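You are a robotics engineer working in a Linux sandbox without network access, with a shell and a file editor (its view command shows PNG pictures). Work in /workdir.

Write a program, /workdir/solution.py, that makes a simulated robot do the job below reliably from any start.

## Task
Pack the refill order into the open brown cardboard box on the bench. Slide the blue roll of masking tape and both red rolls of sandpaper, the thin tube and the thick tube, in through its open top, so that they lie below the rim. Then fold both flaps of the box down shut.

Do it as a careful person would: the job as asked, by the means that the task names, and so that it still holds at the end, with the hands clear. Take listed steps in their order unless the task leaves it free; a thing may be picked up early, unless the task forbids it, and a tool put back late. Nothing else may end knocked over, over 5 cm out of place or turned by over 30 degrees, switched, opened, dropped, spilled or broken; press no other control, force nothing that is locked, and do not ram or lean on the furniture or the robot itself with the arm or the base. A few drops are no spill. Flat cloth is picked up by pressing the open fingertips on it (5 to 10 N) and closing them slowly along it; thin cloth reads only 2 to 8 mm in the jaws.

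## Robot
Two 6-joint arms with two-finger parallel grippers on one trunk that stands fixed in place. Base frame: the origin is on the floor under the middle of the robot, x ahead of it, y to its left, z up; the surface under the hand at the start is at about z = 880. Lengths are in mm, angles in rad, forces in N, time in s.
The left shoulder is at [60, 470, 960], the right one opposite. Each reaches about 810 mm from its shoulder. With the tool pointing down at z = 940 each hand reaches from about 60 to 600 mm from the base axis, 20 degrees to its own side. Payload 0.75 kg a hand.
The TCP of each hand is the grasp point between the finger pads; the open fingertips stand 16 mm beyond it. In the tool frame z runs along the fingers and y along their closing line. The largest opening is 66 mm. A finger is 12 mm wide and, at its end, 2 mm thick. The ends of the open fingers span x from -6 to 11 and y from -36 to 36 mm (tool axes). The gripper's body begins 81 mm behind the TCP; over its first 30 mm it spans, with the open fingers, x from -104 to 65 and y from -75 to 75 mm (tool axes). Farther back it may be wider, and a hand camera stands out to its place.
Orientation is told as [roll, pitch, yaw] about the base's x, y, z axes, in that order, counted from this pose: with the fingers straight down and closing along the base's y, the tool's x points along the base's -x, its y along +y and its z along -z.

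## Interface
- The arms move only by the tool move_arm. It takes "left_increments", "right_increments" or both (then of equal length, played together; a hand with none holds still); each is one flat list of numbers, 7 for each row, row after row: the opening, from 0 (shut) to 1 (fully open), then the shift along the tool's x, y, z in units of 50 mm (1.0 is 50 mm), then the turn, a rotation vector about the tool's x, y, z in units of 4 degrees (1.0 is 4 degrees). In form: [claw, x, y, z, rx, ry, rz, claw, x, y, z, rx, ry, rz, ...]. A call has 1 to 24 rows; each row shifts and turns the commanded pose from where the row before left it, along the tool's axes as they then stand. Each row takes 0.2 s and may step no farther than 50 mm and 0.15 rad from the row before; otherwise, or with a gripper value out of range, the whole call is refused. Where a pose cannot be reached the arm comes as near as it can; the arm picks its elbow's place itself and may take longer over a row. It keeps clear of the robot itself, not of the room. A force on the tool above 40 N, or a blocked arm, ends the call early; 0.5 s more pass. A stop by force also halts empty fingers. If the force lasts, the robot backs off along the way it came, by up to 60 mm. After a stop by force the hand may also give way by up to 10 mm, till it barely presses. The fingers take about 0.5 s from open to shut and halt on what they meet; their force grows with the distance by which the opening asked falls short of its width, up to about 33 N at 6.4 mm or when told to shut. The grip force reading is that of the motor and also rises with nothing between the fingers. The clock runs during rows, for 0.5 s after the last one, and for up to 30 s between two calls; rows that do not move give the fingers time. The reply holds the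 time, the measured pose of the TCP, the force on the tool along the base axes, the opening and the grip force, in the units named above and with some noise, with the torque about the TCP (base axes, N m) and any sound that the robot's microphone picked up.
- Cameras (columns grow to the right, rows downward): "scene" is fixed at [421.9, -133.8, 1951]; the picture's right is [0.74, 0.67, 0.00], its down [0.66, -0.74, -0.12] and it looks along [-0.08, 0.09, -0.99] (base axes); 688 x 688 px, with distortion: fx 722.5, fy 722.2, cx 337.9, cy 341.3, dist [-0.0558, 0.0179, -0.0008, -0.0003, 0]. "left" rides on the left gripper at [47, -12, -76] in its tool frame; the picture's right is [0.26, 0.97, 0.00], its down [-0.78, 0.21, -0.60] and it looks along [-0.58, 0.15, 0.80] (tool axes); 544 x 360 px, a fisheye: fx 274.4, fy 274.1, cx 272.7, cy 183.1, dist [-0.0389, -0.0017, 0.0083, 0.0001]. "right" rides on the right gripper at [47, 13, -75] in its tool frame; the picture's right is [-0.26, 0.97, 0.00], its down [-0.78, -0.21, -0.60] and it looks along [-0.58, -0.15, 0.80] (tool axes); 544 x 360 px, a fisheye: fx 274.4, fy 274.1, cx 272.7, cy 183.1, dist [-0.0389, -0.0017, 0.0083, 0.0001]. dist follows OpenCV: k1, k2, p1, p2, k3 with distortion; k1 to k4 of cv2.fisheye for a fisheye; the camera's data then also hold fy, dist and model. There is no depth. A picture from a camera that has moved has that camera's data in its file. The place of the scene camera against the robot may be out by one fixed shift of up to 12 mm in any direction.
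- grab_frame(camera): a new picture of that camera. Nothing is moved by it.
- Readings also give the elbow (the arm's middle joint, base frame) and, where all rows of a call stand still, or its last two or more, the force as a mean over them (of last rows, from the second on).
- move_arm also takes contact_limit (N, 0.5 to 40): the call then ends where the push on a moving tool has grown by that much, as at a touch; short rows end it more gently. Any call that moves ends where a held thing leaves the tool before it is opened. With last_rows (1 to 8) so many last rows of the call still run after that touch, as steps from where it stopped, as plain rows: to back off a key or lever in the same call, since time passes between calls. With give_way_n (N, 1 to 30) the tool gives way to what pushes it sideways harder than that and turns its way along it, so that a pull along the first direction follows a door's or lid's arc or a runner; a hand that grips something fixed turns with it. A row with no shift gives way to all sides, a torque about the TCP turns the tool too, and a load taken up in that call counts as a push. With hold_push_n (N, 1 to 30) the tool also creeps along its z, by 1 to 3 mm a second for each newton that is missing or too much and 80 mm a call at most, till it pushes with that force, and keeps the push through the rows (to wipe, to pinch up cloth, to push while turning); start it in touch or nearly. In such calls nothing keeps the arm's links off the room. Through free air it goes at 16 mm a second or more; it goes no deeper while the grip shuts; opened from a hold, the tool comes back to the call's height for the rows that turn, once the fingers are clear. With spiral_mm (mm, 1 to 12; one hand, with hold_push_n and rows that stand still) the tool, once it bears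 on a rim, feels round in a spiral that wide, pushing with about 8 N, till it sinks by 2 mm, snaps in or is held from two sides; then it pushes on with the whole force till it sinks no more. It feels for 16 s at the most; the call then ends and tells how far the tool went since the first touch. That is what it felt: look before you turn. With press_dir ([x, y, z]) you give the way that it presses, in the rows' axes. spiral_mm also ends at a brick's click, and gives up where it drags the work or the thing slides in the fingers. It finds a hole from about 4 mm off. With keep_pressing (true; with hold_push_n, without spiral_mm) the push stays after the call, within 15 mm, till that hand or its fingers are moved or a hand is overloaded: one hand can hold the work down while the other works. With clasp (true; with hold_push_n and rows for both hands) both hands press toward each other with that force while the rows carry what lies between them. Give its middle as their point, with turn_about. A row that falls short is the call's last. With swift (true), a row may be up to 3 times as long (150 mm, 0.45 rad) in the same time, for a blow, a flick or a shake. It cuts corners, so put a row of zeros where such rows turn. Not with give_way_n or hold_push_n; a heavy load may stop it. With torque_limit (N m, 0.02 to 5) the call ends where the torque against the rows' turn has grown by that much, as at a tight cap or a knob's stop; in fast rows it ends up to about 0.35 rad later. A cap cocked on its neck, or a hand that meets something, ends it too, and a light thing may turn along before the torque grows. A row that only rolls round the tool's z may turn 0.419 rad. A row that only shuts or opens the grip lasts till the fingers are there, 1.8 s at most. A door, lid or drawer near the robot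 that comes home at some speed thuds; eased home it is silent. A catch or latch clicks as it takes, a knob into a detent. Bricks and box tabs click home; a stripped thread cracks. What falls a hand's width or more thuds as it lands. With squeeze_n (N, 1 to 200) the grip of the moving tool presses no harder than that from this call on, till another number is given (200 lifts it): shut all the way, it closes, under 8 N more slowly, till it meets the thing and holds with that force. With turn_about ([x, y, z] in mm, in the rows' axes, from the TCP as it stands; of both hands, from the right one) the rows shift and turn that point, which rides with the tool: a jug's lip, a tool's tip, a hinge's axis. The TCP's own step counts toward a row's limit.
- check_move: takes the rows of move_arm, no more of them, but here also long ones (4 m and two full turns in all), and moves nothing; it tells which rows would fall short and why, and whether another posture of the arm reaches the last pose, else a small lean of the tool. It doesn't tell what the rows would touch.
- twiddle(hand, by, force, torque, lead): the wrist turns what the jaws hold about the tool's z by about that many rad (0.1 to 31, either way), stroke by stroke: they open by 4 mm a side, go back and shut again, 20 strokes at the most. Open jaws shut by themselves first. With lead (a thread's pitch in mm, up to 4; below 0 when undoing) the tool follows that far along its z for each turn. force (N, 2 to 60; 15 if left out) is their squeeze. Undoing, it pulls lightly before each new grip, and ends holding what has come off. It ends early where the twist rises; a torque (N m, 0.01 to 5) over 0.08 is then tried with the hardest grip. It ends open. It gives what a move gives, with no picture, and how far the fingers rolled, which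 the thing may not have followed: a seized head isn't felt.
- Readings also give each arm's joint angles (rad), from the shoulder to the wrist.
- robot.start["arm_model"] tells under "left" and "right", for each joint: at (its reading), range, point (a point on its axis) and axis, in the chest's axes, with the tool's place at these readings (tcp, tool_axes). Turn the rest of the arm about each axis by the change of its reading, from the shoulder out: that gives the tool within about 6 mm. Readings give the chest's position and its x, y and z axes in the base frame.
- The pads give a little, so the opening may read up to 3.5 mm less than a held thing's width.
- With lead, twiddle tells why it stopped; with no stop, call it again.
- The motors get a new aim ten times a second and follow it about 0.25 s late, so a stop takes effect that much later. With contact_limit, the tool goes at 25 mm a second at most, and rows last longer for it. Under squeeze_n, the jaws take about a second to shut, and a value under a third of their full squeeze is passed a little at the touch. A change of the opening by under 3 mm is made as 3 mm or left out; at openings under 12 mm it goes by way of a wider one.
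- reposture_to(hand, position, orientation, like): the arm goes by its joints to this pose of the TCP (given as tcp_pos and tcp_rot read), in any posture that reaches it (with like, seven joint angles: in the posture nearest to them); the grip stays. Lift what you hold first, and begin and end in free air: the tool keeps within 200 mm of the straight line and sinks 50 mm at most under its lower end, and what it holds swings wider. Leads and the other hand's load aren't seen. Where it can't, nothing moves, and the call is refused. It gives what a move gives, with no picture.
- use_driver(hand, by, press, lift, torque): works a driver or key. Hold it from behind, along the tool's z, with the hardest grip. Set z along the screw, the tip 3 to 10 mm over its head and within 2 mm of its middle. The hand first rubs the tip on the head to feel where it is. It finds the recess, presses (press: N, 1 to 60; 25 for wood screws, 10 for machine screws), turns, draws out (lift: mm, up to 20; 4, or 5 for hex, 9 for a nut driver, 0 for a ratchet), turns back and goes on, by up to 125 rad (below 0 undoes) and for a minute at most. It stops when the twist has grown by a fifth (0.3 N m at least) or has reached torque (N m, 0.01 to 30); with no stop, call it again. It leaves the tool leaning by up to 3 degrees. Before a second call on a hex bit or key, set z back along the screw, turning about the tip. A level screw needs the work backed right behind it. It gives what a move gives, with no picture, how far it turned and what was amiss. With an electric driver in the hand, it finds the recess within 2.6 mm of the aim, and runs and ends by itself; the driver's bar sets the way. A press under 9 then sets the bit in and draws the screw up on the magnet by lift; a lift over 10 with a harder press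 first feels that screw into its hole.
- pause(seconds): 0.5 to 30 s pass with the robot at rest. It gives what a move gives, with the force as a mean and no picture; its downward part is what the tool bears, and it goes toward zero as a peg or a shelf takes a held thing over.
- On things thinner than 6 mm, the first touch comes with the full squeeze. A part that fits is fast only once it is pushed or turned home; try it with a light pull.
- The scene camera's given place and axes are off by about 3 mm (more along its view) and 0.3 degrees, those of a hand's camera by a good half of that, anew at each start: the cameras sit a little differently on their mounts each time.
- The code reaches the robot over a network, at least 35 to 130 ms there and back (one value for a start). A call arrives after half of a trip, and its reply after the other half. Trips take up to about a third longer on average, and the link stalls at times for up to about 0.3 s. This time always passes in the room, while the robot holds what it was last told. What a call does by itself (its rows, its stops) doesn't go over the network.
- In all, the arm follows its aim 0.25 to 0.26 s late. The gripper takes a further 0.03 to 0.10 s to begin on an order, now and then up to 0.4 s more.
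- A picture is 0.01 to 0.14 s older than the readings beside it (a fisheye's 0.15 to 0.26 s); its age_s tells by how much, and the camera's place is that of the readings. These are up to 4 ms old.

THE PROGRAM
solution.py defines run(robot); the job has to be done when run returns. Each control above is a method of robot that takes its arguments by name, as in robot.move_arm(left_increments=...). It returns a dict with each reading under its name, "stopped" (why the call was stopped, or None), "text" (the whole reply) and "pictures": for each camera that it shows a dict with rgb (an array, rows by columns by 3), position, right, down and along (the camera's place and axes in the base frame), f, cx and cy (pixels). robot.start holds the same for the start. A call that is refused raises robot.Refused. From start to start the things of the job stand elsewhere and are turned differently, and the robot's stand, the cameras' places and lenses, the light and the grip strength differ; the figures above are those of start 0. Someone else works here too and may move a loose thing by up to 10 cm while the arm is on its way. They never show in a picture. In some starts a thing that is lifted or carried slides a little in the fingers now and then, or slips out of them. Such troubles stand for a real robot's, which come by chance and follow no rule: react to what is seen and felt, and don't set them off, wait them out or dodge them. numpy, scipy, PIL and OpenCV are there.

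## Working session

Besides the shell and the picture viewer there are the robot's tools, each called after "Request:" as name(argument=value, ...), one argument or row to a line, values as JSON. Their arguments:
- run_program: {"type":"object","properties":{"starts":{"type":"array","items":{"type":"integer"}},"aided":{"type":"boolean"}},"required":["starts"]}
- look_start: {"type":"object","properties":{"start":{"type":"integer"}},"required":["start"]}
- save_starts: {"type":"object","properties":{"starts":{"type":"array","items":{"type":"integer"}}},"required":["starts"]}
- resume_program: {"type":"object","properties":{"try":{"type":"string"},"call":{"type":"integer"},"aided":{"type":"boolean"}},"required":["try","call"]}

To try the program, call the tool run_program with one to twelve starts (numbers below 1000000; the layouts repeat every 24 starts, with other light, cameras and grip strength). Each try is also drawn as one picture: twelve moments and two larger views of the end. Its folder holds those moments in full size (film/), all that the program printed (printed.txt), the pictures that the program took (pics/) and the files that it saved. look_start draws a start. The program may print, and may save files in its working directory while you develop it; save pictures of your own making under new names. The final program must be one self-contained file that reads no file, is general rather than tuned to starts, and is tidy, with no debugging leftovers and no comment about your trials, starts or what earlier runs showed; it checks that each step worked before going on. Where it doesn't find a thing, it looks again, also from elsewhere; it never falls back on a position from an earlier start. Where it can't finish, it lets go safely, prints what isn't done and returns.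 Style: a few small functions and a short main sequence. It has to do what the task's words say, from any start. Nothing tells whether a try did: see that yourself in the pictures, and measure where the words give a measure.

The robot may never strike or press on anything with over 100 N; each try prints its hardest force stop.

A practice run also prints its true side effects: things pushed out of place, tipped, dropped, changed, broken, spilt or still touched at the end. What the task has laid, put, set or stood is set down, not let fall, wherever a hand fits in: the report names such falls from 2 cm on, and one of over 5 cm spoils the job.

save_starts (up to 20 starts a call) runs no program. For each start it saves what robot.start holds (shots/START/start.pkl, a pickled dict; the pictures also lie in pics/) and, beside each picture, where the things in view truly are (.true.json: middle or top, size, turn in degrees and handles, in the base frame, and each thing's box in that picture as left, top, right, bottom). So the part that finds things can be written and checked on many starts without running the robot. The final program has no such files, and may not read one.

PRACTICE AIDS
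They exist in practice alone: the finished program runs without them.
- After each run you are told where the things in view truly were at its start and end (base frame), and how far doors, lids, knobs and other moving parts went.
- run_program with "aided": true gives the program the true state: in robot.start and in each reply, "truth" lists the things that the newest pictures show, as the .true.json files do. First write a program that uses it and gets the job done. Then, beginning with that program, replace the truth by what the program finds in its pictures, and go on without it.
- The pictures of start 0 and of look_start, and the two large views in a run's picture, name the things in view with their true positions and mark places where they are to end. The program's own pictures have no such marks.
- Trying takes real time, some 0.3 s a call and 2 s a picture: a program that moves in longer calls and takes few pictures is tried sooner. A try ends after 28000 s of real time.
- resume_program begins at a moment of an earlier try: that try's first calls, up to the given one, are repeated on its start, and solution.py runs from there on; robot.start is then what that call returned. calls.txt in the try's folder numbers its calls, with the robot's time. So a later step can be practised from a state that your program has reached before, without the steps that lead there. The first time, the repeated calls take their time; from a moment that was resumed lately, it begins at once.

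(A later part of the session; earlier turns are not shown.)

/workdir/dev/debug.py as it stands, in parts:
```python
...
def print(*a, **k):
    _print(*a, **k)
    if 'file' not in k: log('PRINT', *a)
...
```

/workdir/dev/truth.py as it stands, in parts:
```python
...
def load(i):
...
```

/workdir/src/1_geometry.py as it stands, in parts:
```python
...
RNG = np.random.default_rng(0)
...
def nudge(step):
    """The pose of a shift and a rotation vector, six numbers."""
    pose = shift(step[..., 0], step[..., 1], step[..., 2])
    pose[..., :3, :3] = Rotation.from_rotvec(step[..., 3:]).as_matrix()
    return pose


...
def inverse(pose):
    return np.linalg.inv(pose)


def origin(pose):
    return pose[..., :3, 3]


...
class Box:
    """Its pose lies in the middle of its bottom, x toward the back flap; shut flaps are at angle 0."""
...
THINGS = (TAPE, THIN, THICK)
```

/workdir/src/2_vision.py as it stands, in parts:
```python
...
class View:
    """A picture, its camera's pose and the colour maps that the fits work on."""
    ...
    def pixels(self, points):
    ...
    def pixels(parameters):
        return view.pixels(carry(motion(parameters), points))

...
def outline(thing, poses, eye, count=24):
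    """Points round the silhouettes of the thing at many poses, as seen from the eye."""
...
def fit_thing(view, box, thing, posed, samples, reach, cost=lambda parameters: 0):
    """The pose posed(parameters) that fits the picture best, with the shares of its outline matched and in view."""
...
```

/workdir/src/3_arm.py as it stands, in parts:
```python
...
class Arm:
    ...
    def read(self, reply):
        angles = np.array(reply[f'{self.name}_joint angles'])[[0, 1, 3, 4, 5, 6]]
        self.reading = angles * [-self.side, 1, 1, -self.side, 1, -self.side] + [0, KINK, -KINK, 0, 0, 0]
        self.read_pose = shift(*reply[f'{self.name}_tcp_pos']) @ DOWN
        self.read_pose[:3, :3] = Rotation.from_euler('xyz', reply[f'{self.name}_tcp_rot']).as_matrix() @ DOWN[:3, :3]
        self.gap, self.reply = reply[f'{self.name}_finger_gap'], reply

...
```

```bash
cd /workdir; cat src/5_job.py dev/debug.py dev/mk.sh dev/lg.sh dev/mont.py dev/sub.py
```

```text
# ------------------------------------------------------------------ the job

ATTEMPTS = 6
SHUT = np.radians(4)
FLAP_NAMES = {FRONT: 'the front flap', BACK: 'the back flap'}


class Job:
    """The robot, what it knows of the bench, and its actions."""

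    def __init__(self, robot):
        self.robot = robot
        self.arms = [Arm(robot, 'left'), Arm(robot, 'right')]
        self.scene, self.ways, self.sources, self.folding = None, {}, {}, False

    def travel(self, arm, joints):
        arm.go(plan_path(self.scene, arm, joints) if self.scene else joints)

    def park(self, arm):
        if np.abs(arm.joints - PARK).max() > 0.1:
            self.travel(arm, PARK)

    def scene_view(self):
        view = View(self.robot.grab_frame(camera='scene')['pictures']['scene'])
        for arm in self.arms:
            if arm.load:
                view.blank(arm.load, arm.load_pose)
        return view

    def hand_view(self, arm):
        """A view from the hand, which also tells how its load now sits in the fingers."""
        view = arm.look()
        if arm.load:
            held = refit_thing(view, self.scene.box, arm.load, arm.load_pose, arm.pose, [6, 1.5, 4, 0.07, 0.15, 0.04])
            if held is not None:
                arm.grasp = inverse(held) @ arm.pose
            view.blank(arm.load, arm.load_pose)
        return view

    def look_at(self, arm, target, swing=0.0):
        self.travel(arm, viewpoint(self.scene, arm, target, swing, 2 * swing))
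        return self.hand_view(arm)

    def locate_box(self, view):
        box, share = track_box(view, self.scene.box) if self.scene else (None, 0)
        if share < FAIR_SHARE + 0.1:
            box, share = max((box, share), find_box(view), key=lambda fit: fit[1])
        if share < FAIR_SHARE:
            raise Setback('the box is not in sight')
        return box

    def locate_things(self, views):
        """Look for the things in the scene picture, then in the hands' views, then all over the bench."""
        def missing():
            return [thing for thing in THINGS if thing not in places and not self.holder(thing)]

        box, places = self.scene.box, {}
        places |= find_things(views[:1], box, missing(), 0.55)
        for view, (thing, pose) in product(views, places.items()):
            view.blank(thing, pose)
        places |= find_things(views, box, missing(), 0.25)
        for arm in self.arms:
            for x, y in ((450, 300), (650, 250), (500, 550)):
                if missing():
                    view = self.look_at(arm, np.array([x, y * arm.side, BENCH]))
                    for thing, pose in places.items():
                        view.blank(thing, pose)
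                    places |= find_things([view], box, missing(), 0.4)
            self.park(arm)
        self.scene.places = places

    def survey(self):
        """Find the box, its flaps and the things, and let each arm measure its errors on the box."""
        for arm in self.arms:
            self.park(arm)
        views = [self.scene_view()]
        box = self.locate_box(views[0])
        robot_balls = np.vstack([balls for arm in self.arms for balls in arm.balls(arm.joints, MAX_GAP)])
        self.scene = Scene(box, Clutter(views[0], robot_balls), self.scene.places if self.scene else {})
        for arm in self.arms:
            arm.forget()
            for swing in (0.6, -0.6):
                view = self.look_at(arm, origin(box.pose) + [0, 0, 70], swing)
                if arm.calibrate(view, box) > FAIR_SHARE:
                    views.append(view)
            self.park(arm)
        self.scene.box = fit_flaps(views, box)
        if not self.folding:
            self.locate_things(views)

    def check_box(self):
        box, _ = track_box(self.scene_view(), self.scene.box)
        if length(box.edges() - self.scene.box.edges()).max() > 6:
            raise Setback('the box has moved')

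    def holder(self, thing):
        return next((arm for arm in self.arms if arm.load is thing), None)

    def arm_for(self, thing):
        return self.holder(thing) or min(self.arms, key=lambda arm: length(origin(self.scene.places[thing] - arm.shoulder)))

    def plan(self, thing, fresh=0):
        """The thing's place in the box, with room left for those still to come, and its grasp."""
        rest = [other for other in THINGS if other in self.scene.places and not self.scene.is_packed(other)]
        transfers = [Transfer(self.scene, self.arm_for(other), other) for other in dict.fromkeys([thing] + rest)]
        self.ways |= plan_layout(transfers, self.ways, fresh)
        return transfers[0].poses(self.ways[thing])

    def pick(self, arm, thing, grasp):
        sources, costs = pick_options(self.scene, arm, thing, grasp, 72)
        source = sources[np.argmin(costs)]
        arm.grip(thing.opening)
        self.travel(arm, arm.solve(source @ grasp @ shift(z=-STANDOFFS[0])))
        for back in (*STANDOFFS[1:], 0):
            source = refit_thing(arm.look(), self.scene.box, thing, source, shift(*origin(source)),
                                 [9, 9, 0, 0, 0, 0.12 * is_lying(source)])
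            if source is None:
                raise Setback(f'{thing.name} is no longer where it was')
            joints = arm.solve(source @ grasp @ shift(z=-back))
            arm.go(joints + 0.03 * LIFT, pace=20)
        arm.descend(joints, (0.015, 0.005, 0.0))
        arm.relax()
        arm.grip(0, squeeze_n=thing.squeeze)
        if not thing.fills(arm.gap):
            arm.grip(thing.opening)
            raise Setback(f'the fingers missed {thing.name}')
        arm.load, arm.grasp, self.sources[thing] = thing, grasp, source
        del self.scene.places[thing]
        arm.go(arm.joints + 0.1 * LIFT, pace=15)

    def set_down(self, arm, target):
        thing, joints = arm.load, arm.solve(target @ arm.grasp)
        self.travel(arm, joints + 0.24 * LIFT)
        arm.descend(joints, (0.18, 0.11, 0.05, 0.015, 0.0))
        arm.relax()
        self.scene.places[thing], arm.load = arm.load_pose, None
        arm.grip(thing.width + PLAY)
        arm.go(arm.joints + 0.22 * LIFT, pace=20)

    def pack(self, thing):
        if not self.holder(thing) and thing not in self.scene.places:
            raise Setback(f'{thing.name} is not in sight')
        arm = self.arm_for(thing)
        target, grasp = self.plan(thing, fresh=5)
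        if not arm.load:
            self.pick(arm, thing, grasp)
        self.travel(arm, arm.solve(target @ grasp) + 0.32 * LIFT)
        arm.calibrate(self.hand_view(arm), self.scene.box)
        target, _ = self.plan(thing)
        self.check_box()
        self.set_down(arm, target)

    def fold(self, flap):
        box, self.folding = self.scene.box, True
        (_, way), arm = min(((plan_fold(self.scene, arm, flap), arm) for arm in self.arms), key=lambda plan: plan[0][0])
        arm.grip(0)
        entry = arm.solve(fold_pose(box, flap, way, box.flaps[flap], 1.0))
        self.travel(arm, entry + 0.16 * LIFT)
        self.check_box()
        arm.descend(entry, (0.08, 0.0))
        arm.go(arm.solve(fold_pose(box, flap, way, np.linspace(max(box.flaps[flap], 0.15), 0.15, 20))))
        for _ in range(2):
            arm.go(arm.solve(fold_pose(box, flap, way, -0.05)), pace=1.5)
        self.scene.box = box.with_flap(flap, 0.0)
        arm.go(arm.joints + 0.12 * LIFT, pace=15)

    def open_steps(self):
        """The steps that can be taken now and are not done, as a name, an action and its object."""
        things = [thing for thing in THINGS if not self.folding and not self.scene.is_packed(thing)]
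        if things:
            return [(f'packing {thing.name}', self.pack, thing) for thing in sorted(things, key=lambda t: not self.holder(t))]
        return [(f'folding {name}', self.fold, flap) for flap, name in FLAP_NAMES.items() if self.scene.box.flaps[flap] > SHUT]

    def put_back(self):
        for arm in self.arms:
            if arm.load:
                self.set_down(arm, shift(z=RELEASE_HEIGHT) @ self.sources[arm.load])
            self.park(arm)


def run(robot):
    job, tried = Job(robot), Counter()
    for _ in range(5 * ATTEMPTS):
        try:
            job.survey()
            steps = [step for step in job.open_steps() if tried[step[0]] < ATTEMPTS]
            if not steps:
                break
            name, action, target = steps[0]
            tried[name] += 1
            action(target)
        except Setback as setback:
            print(f'Looking again: {setback}.')
    job.put_back()
    print('Not done:', [step[0] for step in job.open_steps()])


# ---- development hooks
import pickle, time, traceback, os
np.set_printoptions(suppress=True, linewidth=220, precision=1)
LOG = open('log.txt', 'w'); DUMP = []; STATE = {'n': 0, 'truth': {}, 'time': 0, 'job': None}
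def log(*a): print('%6.1f' % STATE['time'], *a, file=LOG, flush=True)
def say(p): return None if p is None else f'{origin(p)} axis {np.round(p[:3, 2] * 100)}'
class Spy:
    def __init__(s, r): s.r = r; s.start = r.start; s.Refused = r.Refused
    def __getattr__(s, name):
        def call(**k):
            r = getattr(s.r, name)(**k)
            STATE['time'] = r.get('time', STATE['time'])
            extra = [l for l in r['text'].split('\n') if l and not l.startswith(('left', 'right', 'chest', 'time', 'stops so'))]
            if name != 'grab_frame' and extra: log('  text', name, ' | '.join(extra)[:110])
            if name == 'grab_frame':
                STATE['n'] += 1
                for t in r.get('truth') or []:
                    n = t['name']
                    if n == 'sanding sleeve': n = ['thin', 'thick'][int(t['size'][0]) // 33]
                    if n in ('thin', 'thick', 'masking tape', 'packing box') or 'flap' in n:
                        v = t['now'] if 'flap' in n else (t['centre'], t['yaw'], t['tilt'])
                        if STATE['truth'].get(n) != v: log('  TRUE', n, v)
                        STATE['truth'][n] = v
            return r
        return call
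def wrap(owner, name, after):
    f = owner[name] if isinstance(owner, dict) else getattr(owner, name)
    def g(*a, **k):
        t0 = time.process_time(); r = f(*a, **k); after(r, time.process_time() - t0, *a, **k); return r
    owner.__setitem__(name, g) if isinstance(owner, dict) else setattr(owner, name, g)
def before(owner, name):
    f = getattr(owner, name)
    def g(s, *a, **k):
        log('==', name, *[getattr(x, 'name', x if np.ndim(x) == 0 else '') for x in a]); STATE['job'] = s; return f(s, *a, **k)
    setattr(owner, name, g)
for n in ('survey', 'pack', 'pick', 'set_down', 'fold'): before(Job, n)
def new_view(r, dt, v, *a):
    v.n = STATE['n']; v.canvas = np.ascontiguousarray(v.picture['rgb'][..., ::-1]).copy(); os.makedirs('o', exist_ok=True); save(v)
def save(v): cv2.imwrite(f'o/{v.n:02d}.jpg', v.canvas)
def draw_box(v, box):
    for p in v.pixels(seen_edge_points(v, box, box.edges())[0]):
        if np.abs(p).max() < 2000: cv2.circle(v.canvas, (int(round(p[0])), int(round(p[1]))), 1, (0, 255, 0), -1)
    save(v)
def draw_thing(v, thing, pose, colour=(0, 255, 255)):
    if pose is not None: cv2.polylines(v.canvas, np.round(v.pixels(outline(thing, pose[None], v.eye))).astype(np.int32), True, colour)
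    save(v)
wrap(View, '__init__', new_view)
def went(r, dt, a, goals, pace=0):
    q = np.atleast_2d(goals)[-1]
    log('  go', a.name[0], origin(a.pose).round(), 'err', origin(a.pose) - origin(a.chain(q)[1]), 'dq', np.degrees(a.joints - q), 'lag', np.degrees(a.reading - a.command), 'F', a.reply[a.name + '_ft_force'], 'gap', a.gap, 'el %.2f' % a.joints[2])
wrap(Arm, 'go', went)
wrap(Arm, 'grip', lambda r, dt, a, o, **k: log('  grip', a.name[0], o, a.gap, a.reply[a.name + '_grip_force']))
def calibrated(r, dt, a, v, box):
    log('  cal', a.name[0], f'pic {v.n} share {r:.2f}', np.degrees(a.errors[:6]), a.errors[6:], 'left over', origin(v.pose) - origin(a.correction(a.errors) @ shift(*v.picture['position']))); draw_box(v, box)
wrap(Arm, 'calibrate', calibrated)
G = globals()
def boxed(r, dt, v, *a): log('  box', f'pic {v.n}', origin(r[0].pose), '%.1f' % np.degrees(np.arctan2(*r[0].pose[1::-1, 0])), np.degrees(r[0].flaps), '%.2f %.1fs' % (r[1], dt)); draw_box(v, r[0])
wrap(G, 'find_box', boxed); wrap(G, 'track_box', boxed)
def flapped(r, dt, views, box):
    if len(views) > 1: log('  flaps', np.degrees(box.flaps), '->', np.degrees(r.flaps), len(views), '%.1fs' % dt); DUMP.append(('flaps', [(v.picture, v.pose) for v in views], box.pose, box.flaps, dict(STATE['truth'])))
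wrap(G, 'fit_flaps', flapped)
def fitted(r, dt, v, box, thing, *a): STATE['fit'] = r; STATE.setdefault('fits', []).append((v.n, thing.name[4:9], round(float(r[1]), 2)))
wrap(G, 'fit_thing', fitted)
def refitted(r, dt, v, box, thing, pose, frame, spread):
    f = STATE['fit']; s = step_between(frame, f[0] @ inverse(pose) @ frame)
    log('  refit', f'pic {v.n}', thing.name[4:9], say(f[0]), 'by', s[:3], np.degrees(s[3:]), 'matched %.2f of %.2f' % f[1:], 'OK' if r is not None else 'NONE')
    draw_thing(v, thing, pose, (255, 0, 255)); draw_thing(v, thing, f[0]); DUMP.append(('refit', v.picture, v.pose, box.pose, box.flaps, THINGS.index(thing), pose, frame, spread)); STATE['fits'] = []
wrap(G, 'refit_thing', refitted)
def found(r, dt, views, box, things, least):
    best = {}
    for n, t, m in STATE.get('fits', []): best[t, n] = max(m, best.get((t, n), 0))
    for t in things[:]:
        if STATE.get('depth', 0) == 0: log('  found', t.name[4:9], say(r.get(t)), [best.get((t.name[4:9], v.n)) for v in views], '%.1fs' % dt)
    for v in views:
        for t, p in r.items(): draw_thing(v, t, p)
_ft = find_things
def find_things(*a):
    STATE['depth'] = STATE.get('depth', 0) + 1; t0 = time.process_time()
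    try: r = _ft(*a)
    finally: STATE['depth'] -= 1
    found(r, time.process_time() - t0, *a); return r
def planned(r, dt, transfers, known, fresh):
    tr = transfers[0]; sc, a, th = tr.scene, tr.arm, tr.thing; w = r[th]; target, g = tr.poses(w); q = a.solve(target @ g)
    c = np.min([replace(sc, places={}).clearances(a, q + LIFT * l, th.width + PLAY, th, g) for l in np.linspace(0, .25, 12)], 0)
    c2 = replace(sc, box=Box(shift(z=-500), (0., 0.))).clearances(a, q, th.width + PLAY, th, g).min()
    log('  plan', th.name[4:9], a.name[0], '%.2f' % layout_cost(transfers, [r[t.thing][None] for t in transfers])[0], 'at', w[:2], np.degrees(w[2:5]), w[5].round(), 'walls', c.round(), 'things %.0f' % c2, 'strain %.2f' % strain(q), 'pickcost %.2f' % tr.rough_cost(w[None])[0], '%.1fs' % dt)
wrap(G, 'plan_layout', planned)
wrap(G, 'plan_fold', lambda r, dt, sc, a, f: log('  foldplan', a.name[0], '%.2f' % r[0], r[1][:2], np.degrees(r[1][2:])))
_run, _print = run, print
def print(*a, **k):
    _print(*a, **k)
    if 'file' not in k: log('PRINT', *a)
def run(robot):
    try: _run(Spy(robot))
    except Exception: log(traceback.format_exc()); raise
    finally: log('cpu', time.process_time()); pickle.dump(DUMP, open('dump.pkl', 'wb'))
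#!/bin/bash
cd /workdir
python - "$1" <<'PY'
import sys,glob
s='\n\n'.join(open(f).read().rstrip('\n')+'\n' for f in sorted(glob.glob('src/*.py')))
if sys.argv[1]=='debug': s+=open('dev/debug.py').read()
open('solution.py','w').write(s); compile(s,'solution.py','exec')
PY
#!/bin/bash
# short log
grep -v "  go [lr]\|  cal \|== survey\|  grip" /workdir/runs/$1/log.txt | cut -c1-${2:-190}
import sys,cv2,numpy as np
d=sys.argv[1]; ims=[]
for n in sys.argv[2:]:
    im=cv2.imread(f'{d}/o/{int(n):02d}.jpg')
    if im.shape[0]>400: im=cv2.resize(im,(544,544),interpolation=cv2.INTER_AREA)
    im=np.pad(im,((0,0),(0,0),(0,0))); cv2.putText(im,n,(5,20),0,.7,(255,255,255),2); ims.append(im)
rows=[]
for i in range(0,len(ims),3):
    r=ims[i:i+3]; h=max(x.shape[0] for x in r)
    r=[np.pad(x,((0,h-x.shape[0]),(0,0),(0,0))) for x in r]+[np.zeros((h,544,3),np.uint8)]*(3-len(r))
    rows.append(np.hstack(r))
cv2.imwrite('/workdir/dev/z.png',np.vstack(rows))
def sub(p, old, new):
    s=open(p).read(); assert s.count(old)==1,(p,old,s.count(old)); open(p,'w').write(s.replace(old,new))
def cut(p, a, b, new):
    s=open(p).read(); i=s.index(a); j=s.index(b,i) if b else len(s); open(p,'w').write(s[:i]+new+s[j:])
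g='src/1_geometry.py'; v='src/2_vision.py'; a='src/3_arm.py'; p='src/4_plan.py'; j='src/5_job.py'; d='dev/debug.py'
```

```bash
cd /workdir; dev/lg.sh 012_start10 | grep -n "refit\|found thick\|TRUE thick\|PRINT\|== p\|plan" | head -80; echo; dev/lg.sh 012_start7 | grep -n "refit\|found thi\|TRUE thi\|PRINT\|== p\|plan" | head -70
```

```text
2:   5.8   TRUE thick ([686.0, -256.0, 937.0], 51.0, 0)
11:  56.9   found thick [ 687.2 -249.5  937.5] axis [  0.   0. 100.] [0.86] 3.5s
12:  56.9 == pack the roll of masking tape
13:  56.9   plan roll  l 1.60 at [32.3 62.3] [215.    6.3  12.2] 16.0 walls [36.  9.  7.] things 84 strain 0.00 pickcost 0.20 4.9s
14:  56.9 == pick left the roll of masking tape 
15:  74.5   refit pic 6 roll  [464.4 201.9 892.5] axis [  0.   0. 100.] by [-4.  -3.1  0. ] [ 0.  0. -0.] matched 0.95 of 0.97 OK
16:  77.5   refit pic 7 roll  [464.3 201.5 892.5] axis [  0.   0. 100.] by [-0.2 -0.4  0. ] [ 0.  0. -0.] matched 0.88 of 0.95 OK
18:  95.1   refit pic 8 roll  [ 494.1   47.  1094.3] axis [-20.  24.  95.] by [-1.2  0.6  3.6] [ 0.3 -0.4 -1.9] matched 0.66 of 0.79 OK
19:  95.1   plan roll  l 1.41 at [32.4 62.4] [215.3   7.1  12.4] 17.0 walls [34.  9.  7.] things 88 strain 0.00 pickcost 0.00 1.7s
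28: 174.6   found thick [ 686.9 -249.5  937.5] axis [  0.   0. 100.] [0.86] 3.8s
29: 174.6 == pack the thin sandpaper tube
30: 174.6   plan thin  r 0.71 at [ 32.6 -52.2] [-55.1  12.3   1.9] -16.0 walls [35. 18. 19.] things 11 strain 0.00 pickcost 0.13 3.5s
31: 174.6 == pick right the thin sandpaper tube 
32: 191.0   refit pic 15 thin  [ 441.8 -294.4  893. ] axis [ -1. 100.   0.] by [ 2.2 -3.9  0. ] [-0.   0.   0.4] matched 0.90 of 1.00 OK
33: 194.0   refit pic 16 thin  [ 440.9 -294.6  893. ] axis [ -0. 100.   0.] by [-0.8 -0.2  0. ] [ 0.   0.  -0.1] matched 0.89 of 1.00 OK
35: 214.2   refit pic 17 thin  [ 497.8  -87.4 1089.1] axis [ 57. -82.  -2.] by [-0.6 -1.   2.9] [ 3.  -1.5 -0.2] matched 0.72 of 0.96 OK
36: 214.2   plan thin  r 0.57 at [ 31.1 -51.9] [-55.2   9.    5.7] -26.0 walls [35. 18. 20.] things 12 strain 0.00 pickcost 0.00 1.2s
45: 285.7   found thick [ 686.8 -249.5  937.5] axis [  0.   0. 100.] [0.86] 4.4s
46: 285.7 == pack the thick sandpaper tube
47: 285.7   plan thick r 0.35 at [-40.8 -26.6] [-76.3 -12.7  -2.9] 42.0 walls [22. 22. 24.] things 14 strain 0.00 pickcost 0.22 1.9s
48: 285.7 == pick right the thick sandpaper tube 
49: 306.2   refit pic 24 thick [ 697.3 -254.5  937.5] axis [  0.   0. 100.] by [10.4 -5.1  0. ] [0. 0. 0.] matched 0.39 of 0.65 OK
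50: 309.6   refit pic 25 thick [ 696.2 -255.2  937.5] axis [  0.   0. 100.] by [-1.1 -0.6  0. ] [0. 0. 0.] matched 0.24 of 0.53 NONE
51: 309.6 PRINT Looking again: the thick sandpaper tube is no longer where it was.
56: 365.0   found thick [ 686.9 -249.6  937.5] axis [  0.   0. 100.] [0.87] 3.9s
57: 365.0 == pack the thick sandpaper tube
58: 365.0   plan thick r 0.35 at [-40.7 -26.1] [-76.1 -12.4  -3.3] 42.0 walls [22. 22. 24.] things 14 strain 0.00 pickcost 0.22 1.9s
59: 365.0 == pick right the thick sandpaper tube 
60: 384.4   refit pic 31 thick [ 701.8 -253.8  937.5] axis [  0.   0. 100.] by [14.9 -4.3  0. ] [0. 0. 0.] matched 0.26 of 0.66 NONE
61: 384.4 PRINT Looking again: the thick sandpaper tube is no longer where it was.
66: 440.1   found thick [ 687.2 -249.3  937.5] axis [  0.   0. 100.] [0.87] 4.4s
67: 440.1 == pack the thick sandpaper tube
68: 440.1   plan thick r 0.35 at [-40.7 -26. ] [-76.  -12.3  -3.4] 42.0 walls [22. 22. 24.] things 14 strain 0.00 pickcost 0.22 2.1s
69: 440.1 == pick right the thick sandpaper tube 
70: 460.3   refit pic 37 thick [ 703.6 -252.8  937.5] axis [  0.   0. 100.] by [16.4 -3.4  0. ] [0. 0. 0.] matched 0.23 of 0.66 NONE
71: 460.3 PRINT Looking again: the thick sandpaper tube is no longer where it was.
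76: 516.0   found thick [ 686.8 -249.2  937.5] axis [  0.   0. 100.] [0.87] 4.1s
77: 516.0 == pack the thick sandpaper tube
78: 516.0   plan thick r 0.35 at [-40.8 -26.2] [-76.2 -12.6  -3.3] 42.0 walls [22. 22. 24.] things 14 strain 0.00 pickcost 0.22 2.0s
79: 516.0 == pick right the thick sandpaper tube 
80: 535.5   refit pic 43 thick [ 703.1 -252.5  937.5] axis [  0.   0. 100.] by [16.3 -3.3  0. ] [0. 0. 0.] matched 0.27 of 0.68 NONE
81: 535.5 PRINT Looking again: the thick sandpaper tube is no longer where it was.
86: 592.4   found thick [ 686.6 -249.3  937.5] axis [  0.   0. 100.] [0.87] 4.6s
87: 592.4 == pack the thick sandpaper tube
88: 592.4   plan thick r 0.35 at [-40.8 -26.4] [-76.6 -13.   -3.1] 42.0 walls [22. 22. 25.] things 14 strain 0.00 pickcost 0.23 2.2s
89: 592.4 == pick right the thick sandpaper tube 
90: 612.8   refit pic 49 thick [ 699.  -254.7  937.5] axis [  0.   0. 100.] by [12.4 -5.4  0. ] [ 0.  0. -0.] matched 0.36 of 0.68 OK
91: 616.2   refit pic 50 thick [ 704.  -254.4  937.5] axis [  0.   0. 100.] by [5.  0.3 0. ] [ 0.  0. -0.] matched 0.26 of 0.48 OK
92: 648.4   TRUE thick ([423.0, -61.0, 1114.0], 26.0, 97)
93: 648.4   refit pic 51 thick [ 426.6  -67.6 1088.2] axis [ 22. -97.  -8.] by [-10.    0.8  -1.4] [ 0.4 -3.8  0.9] matched 0.13 of 0.59 NONE
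94: 648.4   plan thick r 0.13 at [-40.8 -26.4] [-76.5 -13.   -3.4] 42.0 walls [22. 22. 25.] things 14 strain 0.00 pickcost 0.00 0.5s
97: 675.0   TRUE thick ([425.0, -57.0, 904.0], 14.0, 90)
102: 721.3   found thick [424.6 -49.8 900. ] axis [-26.  97.   0.] [0.71] 4.4s
104: 721.3   foldplan l 0.20 [85.5 42.1] [-25.3   0.4  57.1   7.3]
105: 721.3   foldplan r 0.16 [-56.7  42.4] [ 1.5  1.3 46.9  4.6]
109: 764.7   TRUE thick ([423.0, -59.0, 904.0], 13.0, 90)
116: 807.4   foldplan l 0.41 [-88.9  53.1] [-81.6   1.7  73.2  52.9]
117: 807.4   foldplan r 0.31 [85.8 52.9] [ 81.7 -16.2  62.   10.4]
125: 896.6 PRINT Not done: []

1:  15.4   TRUE thin ([440.0, -197.0, 893.0], 0.0, 90)
2:  15.4   TRUE thick ([507.0, -109.0, 937.0], -56.0, 0)
10:  63.4   found thin  [ 427.5 -202.8  893. ] axis [  0. 100.   0.] [0.9] 3.8s
11:  63.4   found thick [ 495.4 -113.4  937.5] axis [  0.   0. 100.] [0.78] 3.8s
12:  63.4 == pack the roll of masking tape
13:  63.4   plan roll  l 2.12 at [-30.1  60.3] [-70.    5.7   6.9] 16.0 walls [35. 13. 10.] things 90 strain 0.00 pickcost 0.49 5.0s
14:  63.4 == pick left the roll of masking tape 
15:  79.6   refit pic 6 roll  [421.3 370.1 892.5] axis [  0.   0. 100.] by [ 4.6 -0.1  0. ] [0. 0. 0.] matched 0.83 of 0.91 OK
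16:  82.4   refit pic 7 roll  [421.8 370.3 892.5] axis [  0.   0. 100.] by [0.5 0.2 0. ] [0. 0. 0.] matched 0.73 of 0.92 OK
18:  98.2   refit pic 8 roll  [ 419.8  129.6 1056.5] axis [-22.  24.  95.] by [ 0.2  2.3 -2.2] [ 1.3 -0.5 -1.1] matched 0.66 of 0.93 OK
19:  98.2   plan roll  l 1.74 at [-31.   61.2] [-73.4   6.6   8.6] 17.0 walls [35.  9. 10.] things 88 strain 0.00 pickcost 0.00 1.7s
27: 167.6   found thin  [ 427.4 -203.   893. ] axis [  0. 100.   0.] [0.9] 3.9s
28: 167.6   found thick [ 495.5 -113.2  937.5] axis [  0.   0. 100.] [0.78] 3.9s
29: 167.6 == pack the thin sandpaper tube
30: 167.6   plan thin  r 1.19 at [-19.7 -51.5] [55.4  5.  24.3] 37.0 walls [39. 12. 20.] things 9 strain 0.00 pickcost 0.19 3.6s
31: 167.6 == pick right the thin sandpaper tube 
32: 184.4   refit pic 15 thin  [ 429.3 -197.   893. ] axis [ -1. 100.   0.] by [1.9 6.  0. ] [0.  0.  0.5] matched 0.57 of 0.65 OK
33: 187.3   TRUE thin ([396.0, -252.0, 893.0], -56.0, 90)
34: 187.3   refit pic 16 thin  [ 419.5 -213.3  893. ] axis [ -8. 100.   0.] by [ -9.8 -16.3   0. ] [-0.  -0.   4.2] matched 0.03 of 0.44 NONE
35: 187.3 PRINT Looking again: the thin sandpaper tube is no longer where it was.
39: 237.9   found thin  [ 381.8 -257.8  893. ] axis [83. 55.  0.] [0.88] 4.2s
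40: 237.9   found thick [ 495.7 -113.1  937.5] axis [  0.   0. 100.] [0.78] 4.2s
41: 237.9 == pack the thin sandpaper tube
42: 237.9   plan thin  r 1.16 at [-18.6 -51.5] [56.2  4.9 24.3] 36.0 walls [39. 12. 20.] things 9 strain 0.00 pickcost 0.19 4.0s
43: 237.9 == pick right the thin sandpaper tube 
44: 253.8   refit pic 22 thin  [ 382.1 -258.9  893. ] axis [83. 56.  0.] by [ 0.3 -1.1  0. ] [-0.   0.   0.4] matched 0.56 of 0.61 OK
45: 256.6   refit pic 23 thin  [ 385.8 -256.4  893. ] axis [83. 56.  0.] by [3.7 2.5 0. ] [-0. -0. -0.] matched 0.47 of 0.58 OK
46: 275.9   TRUE thin ([441.0, 6.0, 1092.0], -37.0, 107)
47: 275.9   refit pic 24 thin  [ 431.2    1.3 1095.2] axis [55. 78. 29.] by [ 1.9 -2.5  0.8] [3.5 0.8 0.2] matched 0.43 of 0.51 OK
48: 275.9   plan thin  r 0.98 at [-19.3 -51.8] [57.1  4.2 31.3] 31.0 walls [38. 13. 19.] things 6 strain 0.00 pickcost 0.00 1.1s
49: 275.9   TRUE thin ([441.0, 6.0, 1093.0], -36.0, 107)
52: 312.4   TRUE thin ([448.0, 16.0, 897.0], -33.0, 90)
58: 354.1   found thin  [434.9  13.6 893. ] axis [54. 84.  0.] [0.77] 4.1s
59: 354.1   found thick [ 495.4 -113.3  937.5] axis [  0.   0. 100.] [0.78] 4.1s
60: 354.1 == pack the thick sandpaper tube
61: 354.1   plan thick r 0.50 at [ 46.6 -25.3] [-94.5  23.4  -9.6] 42.0 walls [21. 15. 25.] things 12 strain 0.00 pickcost 0.22 2.0s
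62: 354.1 == pick right the thick sandpaper tube 
63: 373.7   refit pic 31 thick [ 496.8 -111.5  937.5] axis [  0.   0. 100.] by [1.5 1.8 0. ] [ 0.  0. -0.] matched 0.41 of 0.66 OK
64: 376.8   refit pic 32 thick [ 496.  -113.1  937.5] axis [  0.   0. 100.] by [-0.9 -1.6  0. ] [ 0.  0. -0.] matched 0.25 of 0.50 NONE
65: 376.8 PRINT Looking again: the thick sandpaper tube is no longer where it was.
69: 429.0   found thin  [434.8  13.2 893. ] axis [54. 84.  0.] [0.74] 4.8s
70: 429.0   found thick [ 495.7 -113.4  937.5] axis [  0.   0. 100.] [0.77] 4.8s
71: 429.0 == pack the thick sandpaper tube
72: 429.0   plan thick r 0.50 at [ 46.6 -25. ] [-94.8  23.2 -10.1] 42.0 walls [21. 15. 25.] things 12 strain 0.00 pickcost 0.22 2.4s
73: 429.0 == pick right the thick sandpaper tube 
74: 448.9   refit pic 38 thick [ 495.5 -114.3  937.5] axis [  0.   0. 100.] by [-0.2 -0.9  0. ] [0. 0. 0.] matched 0.44 of 0.66 OK
75: 452.1   refit pic 39 thick [ 496.  -113.4  937.5] axis [  0.   0. 100.] by [0.5 0.9 0. ] [0. 0. 0.] matched 0.31 of 0.55 OK
76: 483.8   TRUE thick ([504.0, 28.0, 1118.0], 173.0, 101)
77: 483.8   refit pic 40 thick [ 490.4   23.5 1119.5] axis [ -9. -98. -20.] by [-5.4 -3.   1.8] [ 1.4 -4.   1.1] matched 0.42 of 0.67 OK
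78: 483.8   plan thick r 0.27 at [ 46.3 -26.9] [-98.5  19.   -5.3] 32.0 walls [20. 14. 22.] things 12 strain 0.00 pickcost 0.00 0.4s
81: 520.2   TRUE thick ([518.0, 39.0, 904.0], 171.0, 90)
85: 564.1   found thin  [434.5  13.9 893. ] axis [56. 83.  0.] [0.62] 4.3s
86: 564.1   found thick [504.5  34.7 900. ] axis [14. 99.  0.] [0.69] 4.3s
88: 564.1   foldplan l 0.16 [50.6 40.2] [ 0.5  1.1 44.3  4.1]
89: 564.1   foldplan r 0.24 [-82.6  35.4] [ 15.3 -75.4  45.3  16.8]
96: 643.2   foldplan l 0.29 [-88.6  53.2] [-75.8  16.3  47.7   3.5]
97: 643.2   foldplan r 0.44 [89.9 53.1] [79.1  0.1 84.1 52.8]
100: 688.0   TRUE thin ([448.0, 16.0, 897.0], -32.0, 90)
101: 688.0   TRUE thick ([517.0, 39.0, 904.0], 172.0, 90)
107: 730.4 PRINT Not done: []
```

```bash
cd /workdir; python dev/mont.py runs/012_start10 24 25 31 49 50 51; cp dev/z.png dev/z1.png; python dev/mont.py runs/012_start7 31 32 38 39 40 22; python - <<'E'
import cv2,numpy as np
cv2.imwrite('/workdir/dev/z.png',np.vstack([cv2.imread('/workdir/dev/z1.png'),cv2.imread('/workdir/dev/z.png')]))
E
```

```text
(no output)
```

View /workdir/dev/z.png

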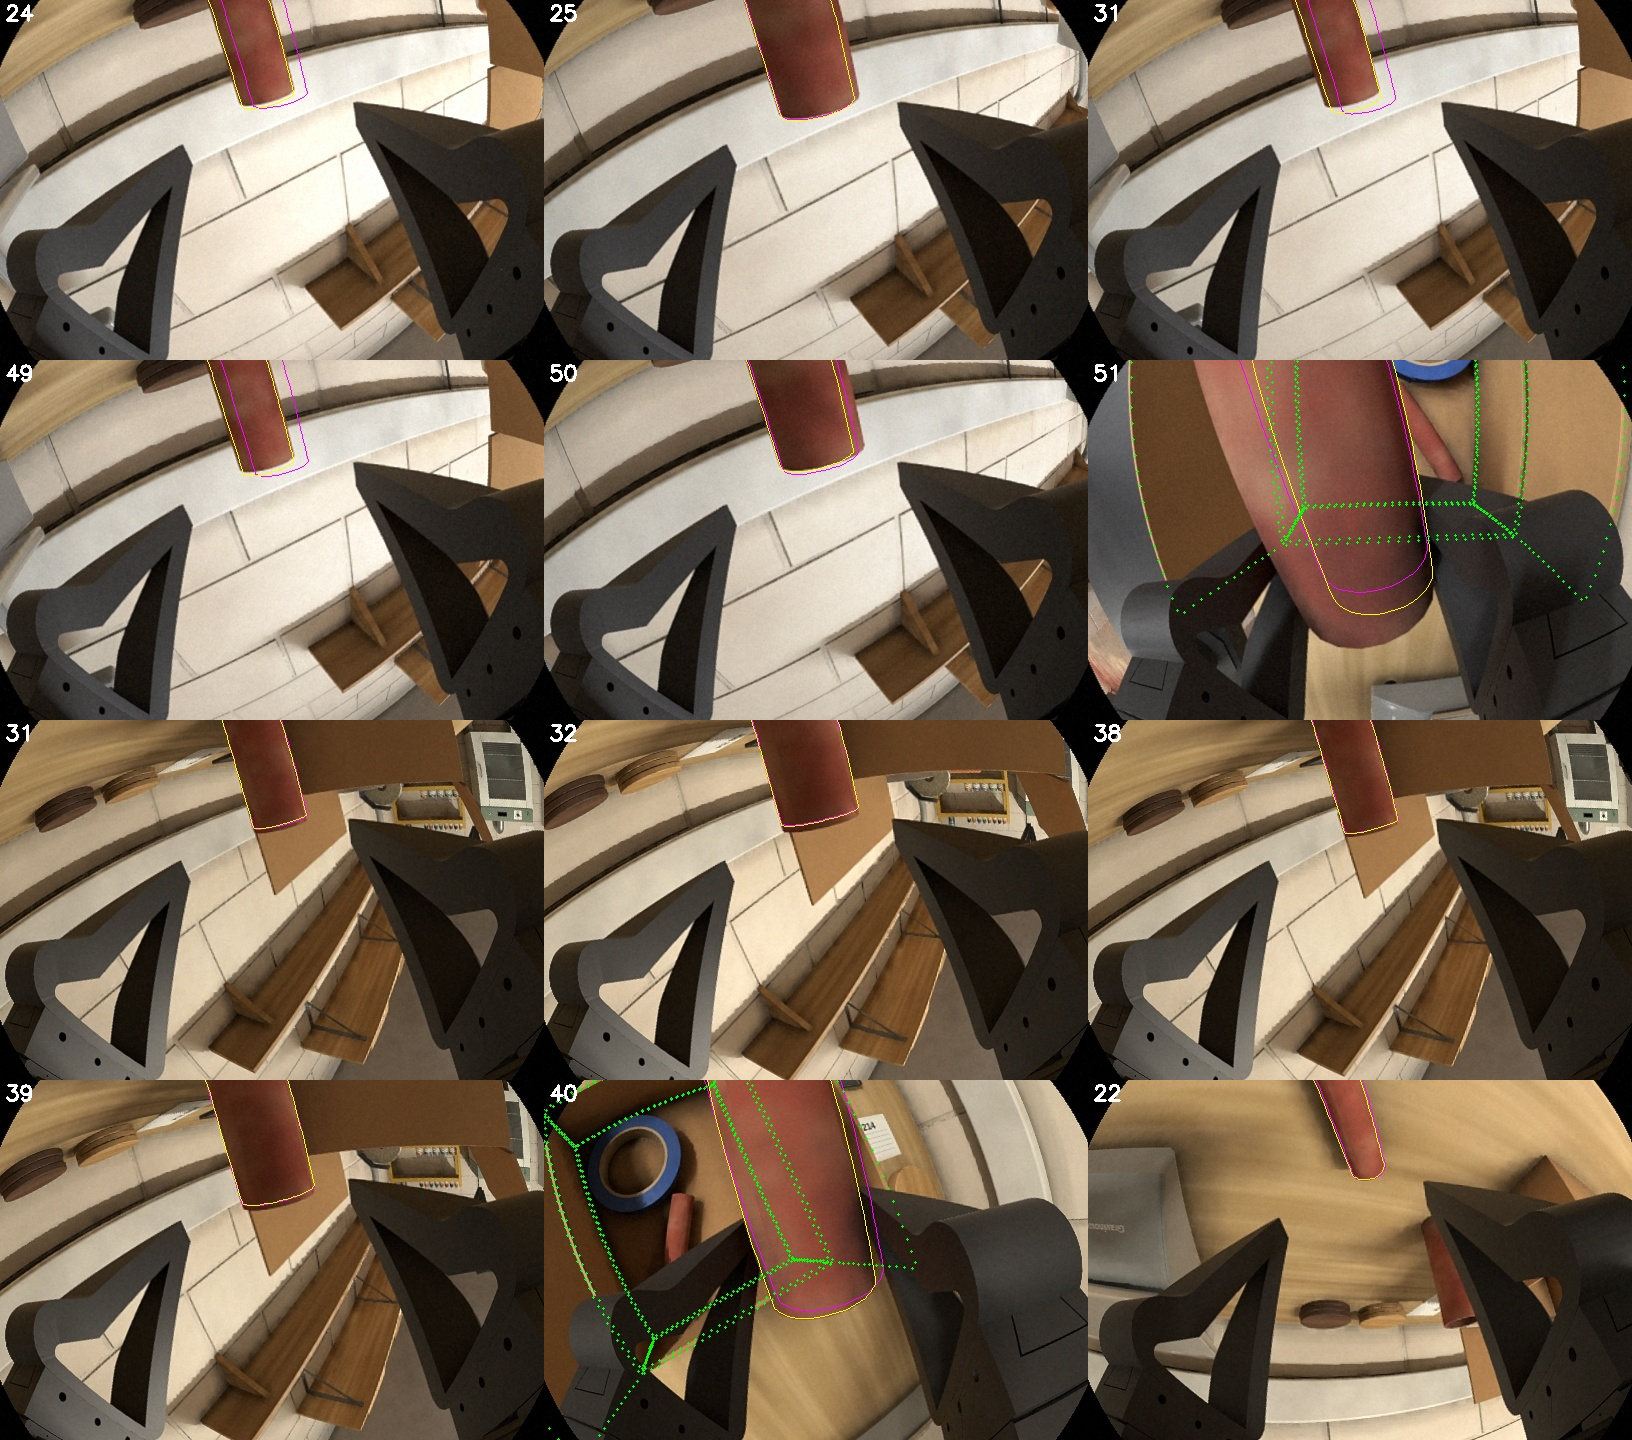

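```bash
cd /workdir; cat > dev/t19.py <<'E'
import sys,pickle,glob
src=''.join(open(f).read()+'\n' for f in sorted(glob.glob('/workdir/src/*.py')))
exec(src)
np.set_printoptions(suppress=True,precision=1,linewidth=200)
ims=[]
for run in sys.argv[1:]:
    for d in pickle.load(open(run+'/dump.pkl','rb')):
        if d[0]!='refit' or d[5]!=2: continue
        _,pic,vp,bp,fl,ti,pose,frame,spread=d
        v=View(pic); v.pose=vp; box=Box(bp,fl); th=THINGS[ti]
        out=[]
        for sp in ([spread,[9,9,6,0,0,0]] if spread[0]==9 else [spread,[10,2,8,.07,.15,.04]]):
            sp=np.array(sp,float)
            p,m,vis=fit_thing(v,box,th,lambda s: frame@nudge(s*sp)@inverse(frame)@pose,RNG.normal(size=(1500,6)),10.,lambda s:0.004*np.sum(s**2,1))
            out.append(f'{origin(p)} {m:.2f}/{vis:.2f}')
        print(run[-12:],origin(pose),*out)
        im=np.dstack([np.uint8(v.maps['red']*255)]*3); im[v.robot,0]=255
        cv2.polylines(im,np.round(v.pixels(outline(th,p[None],v.eye))).astype(np.int32),True,(0,0,255))
        ims.append(im[:200,150:400])
ims=ims[:18]; ims+=[ims[0]*0]*(-len(ims)%6)
cv2.imwrite('/workdir/dev/z.png',np.vstack([np.hstack(ims[i:i+6]) for i in range(0,len(ims),6)]))
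E
python dev/t19.py runs/012_start10 runs/012_start7 runs/012_start8 runs/012_start9 runs/012_start11 runs/012_start2
```

```text
/012_start10 [ 686.8 -249.5  937.5] [ 698.4 -254.   937.5] 0.40/0.65 [ 699.8 -253.9  936.1] 0.41/0.62
/012_start10 [ 697.3 -254.5  937.5] [ 697.9 -254.8  937.5] 0.26/0.54 [ 697.6 -255.   936.8] 0.28/0.51
/012_start10 [ 686.9 -249.6  937.5] [ 702.6 -253.   937.5] 0.25/0.66 [ 697.9 -256.1  931.4] 0.41/0.63
/012_start10 [ 687.2 -249.3  937.5] [ 700.5 -254.3  937.5] 0.25/0.66 [ 697.6 -257.2  931.4] 0.42/0.63
/012_start10 [ 686.8 -249.2  937.5] [ 702.9 -253.   937.5] 0.28/0.68 [ 690.4 -259.   930.5] 0.51/0.64
/012_start10 [ 686.6 -249.3  937.5] [ 700.  -254.2  937.5] 0.36/0.68 [ 698.9 -254.2  934.4] 0.43/0.65
/012_start10 [ 699.  -254.7  937.5] [ 704.  -254.4  937.5] 0.26/0.48 [ 690.8 -257.6  932.4] 0.28/0.45
/012_start10 [ 422.7  -58.2 1091.5] [ 421.4  -66.2 1112. ] 0.21/0.53 [ 420.5  -62.3 1113.6] 0.28/0.54
s/012_start7 [ 495.4 -113.3  937.5] [ 497.5 -110.6  937.5] 0.41/0.66 [ 504.5 -100.1  942.9] 0.47/0.71
s/012_start7 [ 496.8 -111.5  937.5] [ 495.7 -113.6  937.5] 0.24/0.50 [ 497.9 -110.2  940.9] 0.35/0.49
s/012_start7 [ 495.7 -113.4  937.5] [ 495.7 -114.   937.5] 0.44/0.66 [ 501.  -105.3  941.2] 0.51/0.71
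s/012_start7 [ 495.5 -114.3  937.5] [ 496.  -113.4  937.5] 0.31/0.55 [ 498.2 -110.   941. ] 0.42/0.60
s/012_start7 [ 489.5   27.2 1126.7] [ 490.5   23.4 1118.8] 0.41/0.68 [ 490.5   23.3 1119.3] 0.42/0.68
s/012_start8 [ 513.5 -249.9  937.5] [ 517.4 -247.2  937.5] 0.60/0.89 [ 517.1 -247.   932.8] 0.71/0.87
s/012_start8 [ 515.6 -246.7  937.5] [ 515.  -248.4  937.5] 0.44/0.76 [ 512.6 -247.5  933.4] 0.61/0.74
s/012_start8 [ 422.6   12.5 1104.9] [ 421.1   18.5 1115.1] 0.51/0.79 [ 421.4   17.9 1115.3] 0.48/0.78
s/012_start9 [ 534.1 -229.6  937.5] [ 537.9 -237.1  937.5] 0.58/0.77 [ 545.9 -235.3  942.7] 0.70/0.83
s/012_start9 [ 538.  -237.1  937.5] [ 536.9 -236.4  937.5] 0.41/0.61 [ 540.3 -235.7  942.8] 0.53/0.66
s/012_start9 [ 532.6  -42.  1121.4] [ 530.   -48.4 1118.3] 0.53/0.72 [ 529.8  -50.  1117.4] 0.53/0.72
/012_start11 [ 704.5 -291.8  937.5] [ 709.7 -295.2  937.5] 0.74/0.97 [ 711.2 -295.5  935.4] 0.77/0.99
/012_start11 [ 709.8 -295.2  937.5] [ 709.3 -295.1  937.5] 0.77/1.00 [ 709.3 -295.1  937.5] 0.77/1.00
/012_start11 [ 474.1   10.5 1120.9] [ 473.7    8.4 1123.5] 0.64/0.98 [ 473.8    8.3 1123.5] 0.63/0.97
s/012_start2 [ 481.9 -267.5  937.5] [ 486.1 -274.2  937.5] 0.76/1.00 [ 488.1 -274.7  935.1] 0.79/1.00
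s/012_start2 [ 486.1 -274.2  937.5] [ 485.1 -273.8  937.5] 0.77/1.00 [ 485.9 -273.8  936.5] 0.79/1.00
s/012_start2 [ 415.3   70.2 1121.2] [ 413.5   65.  1121.8] 0.56/0.87 [ 413.3   64.6 1121.4] 0.57/0.84
```

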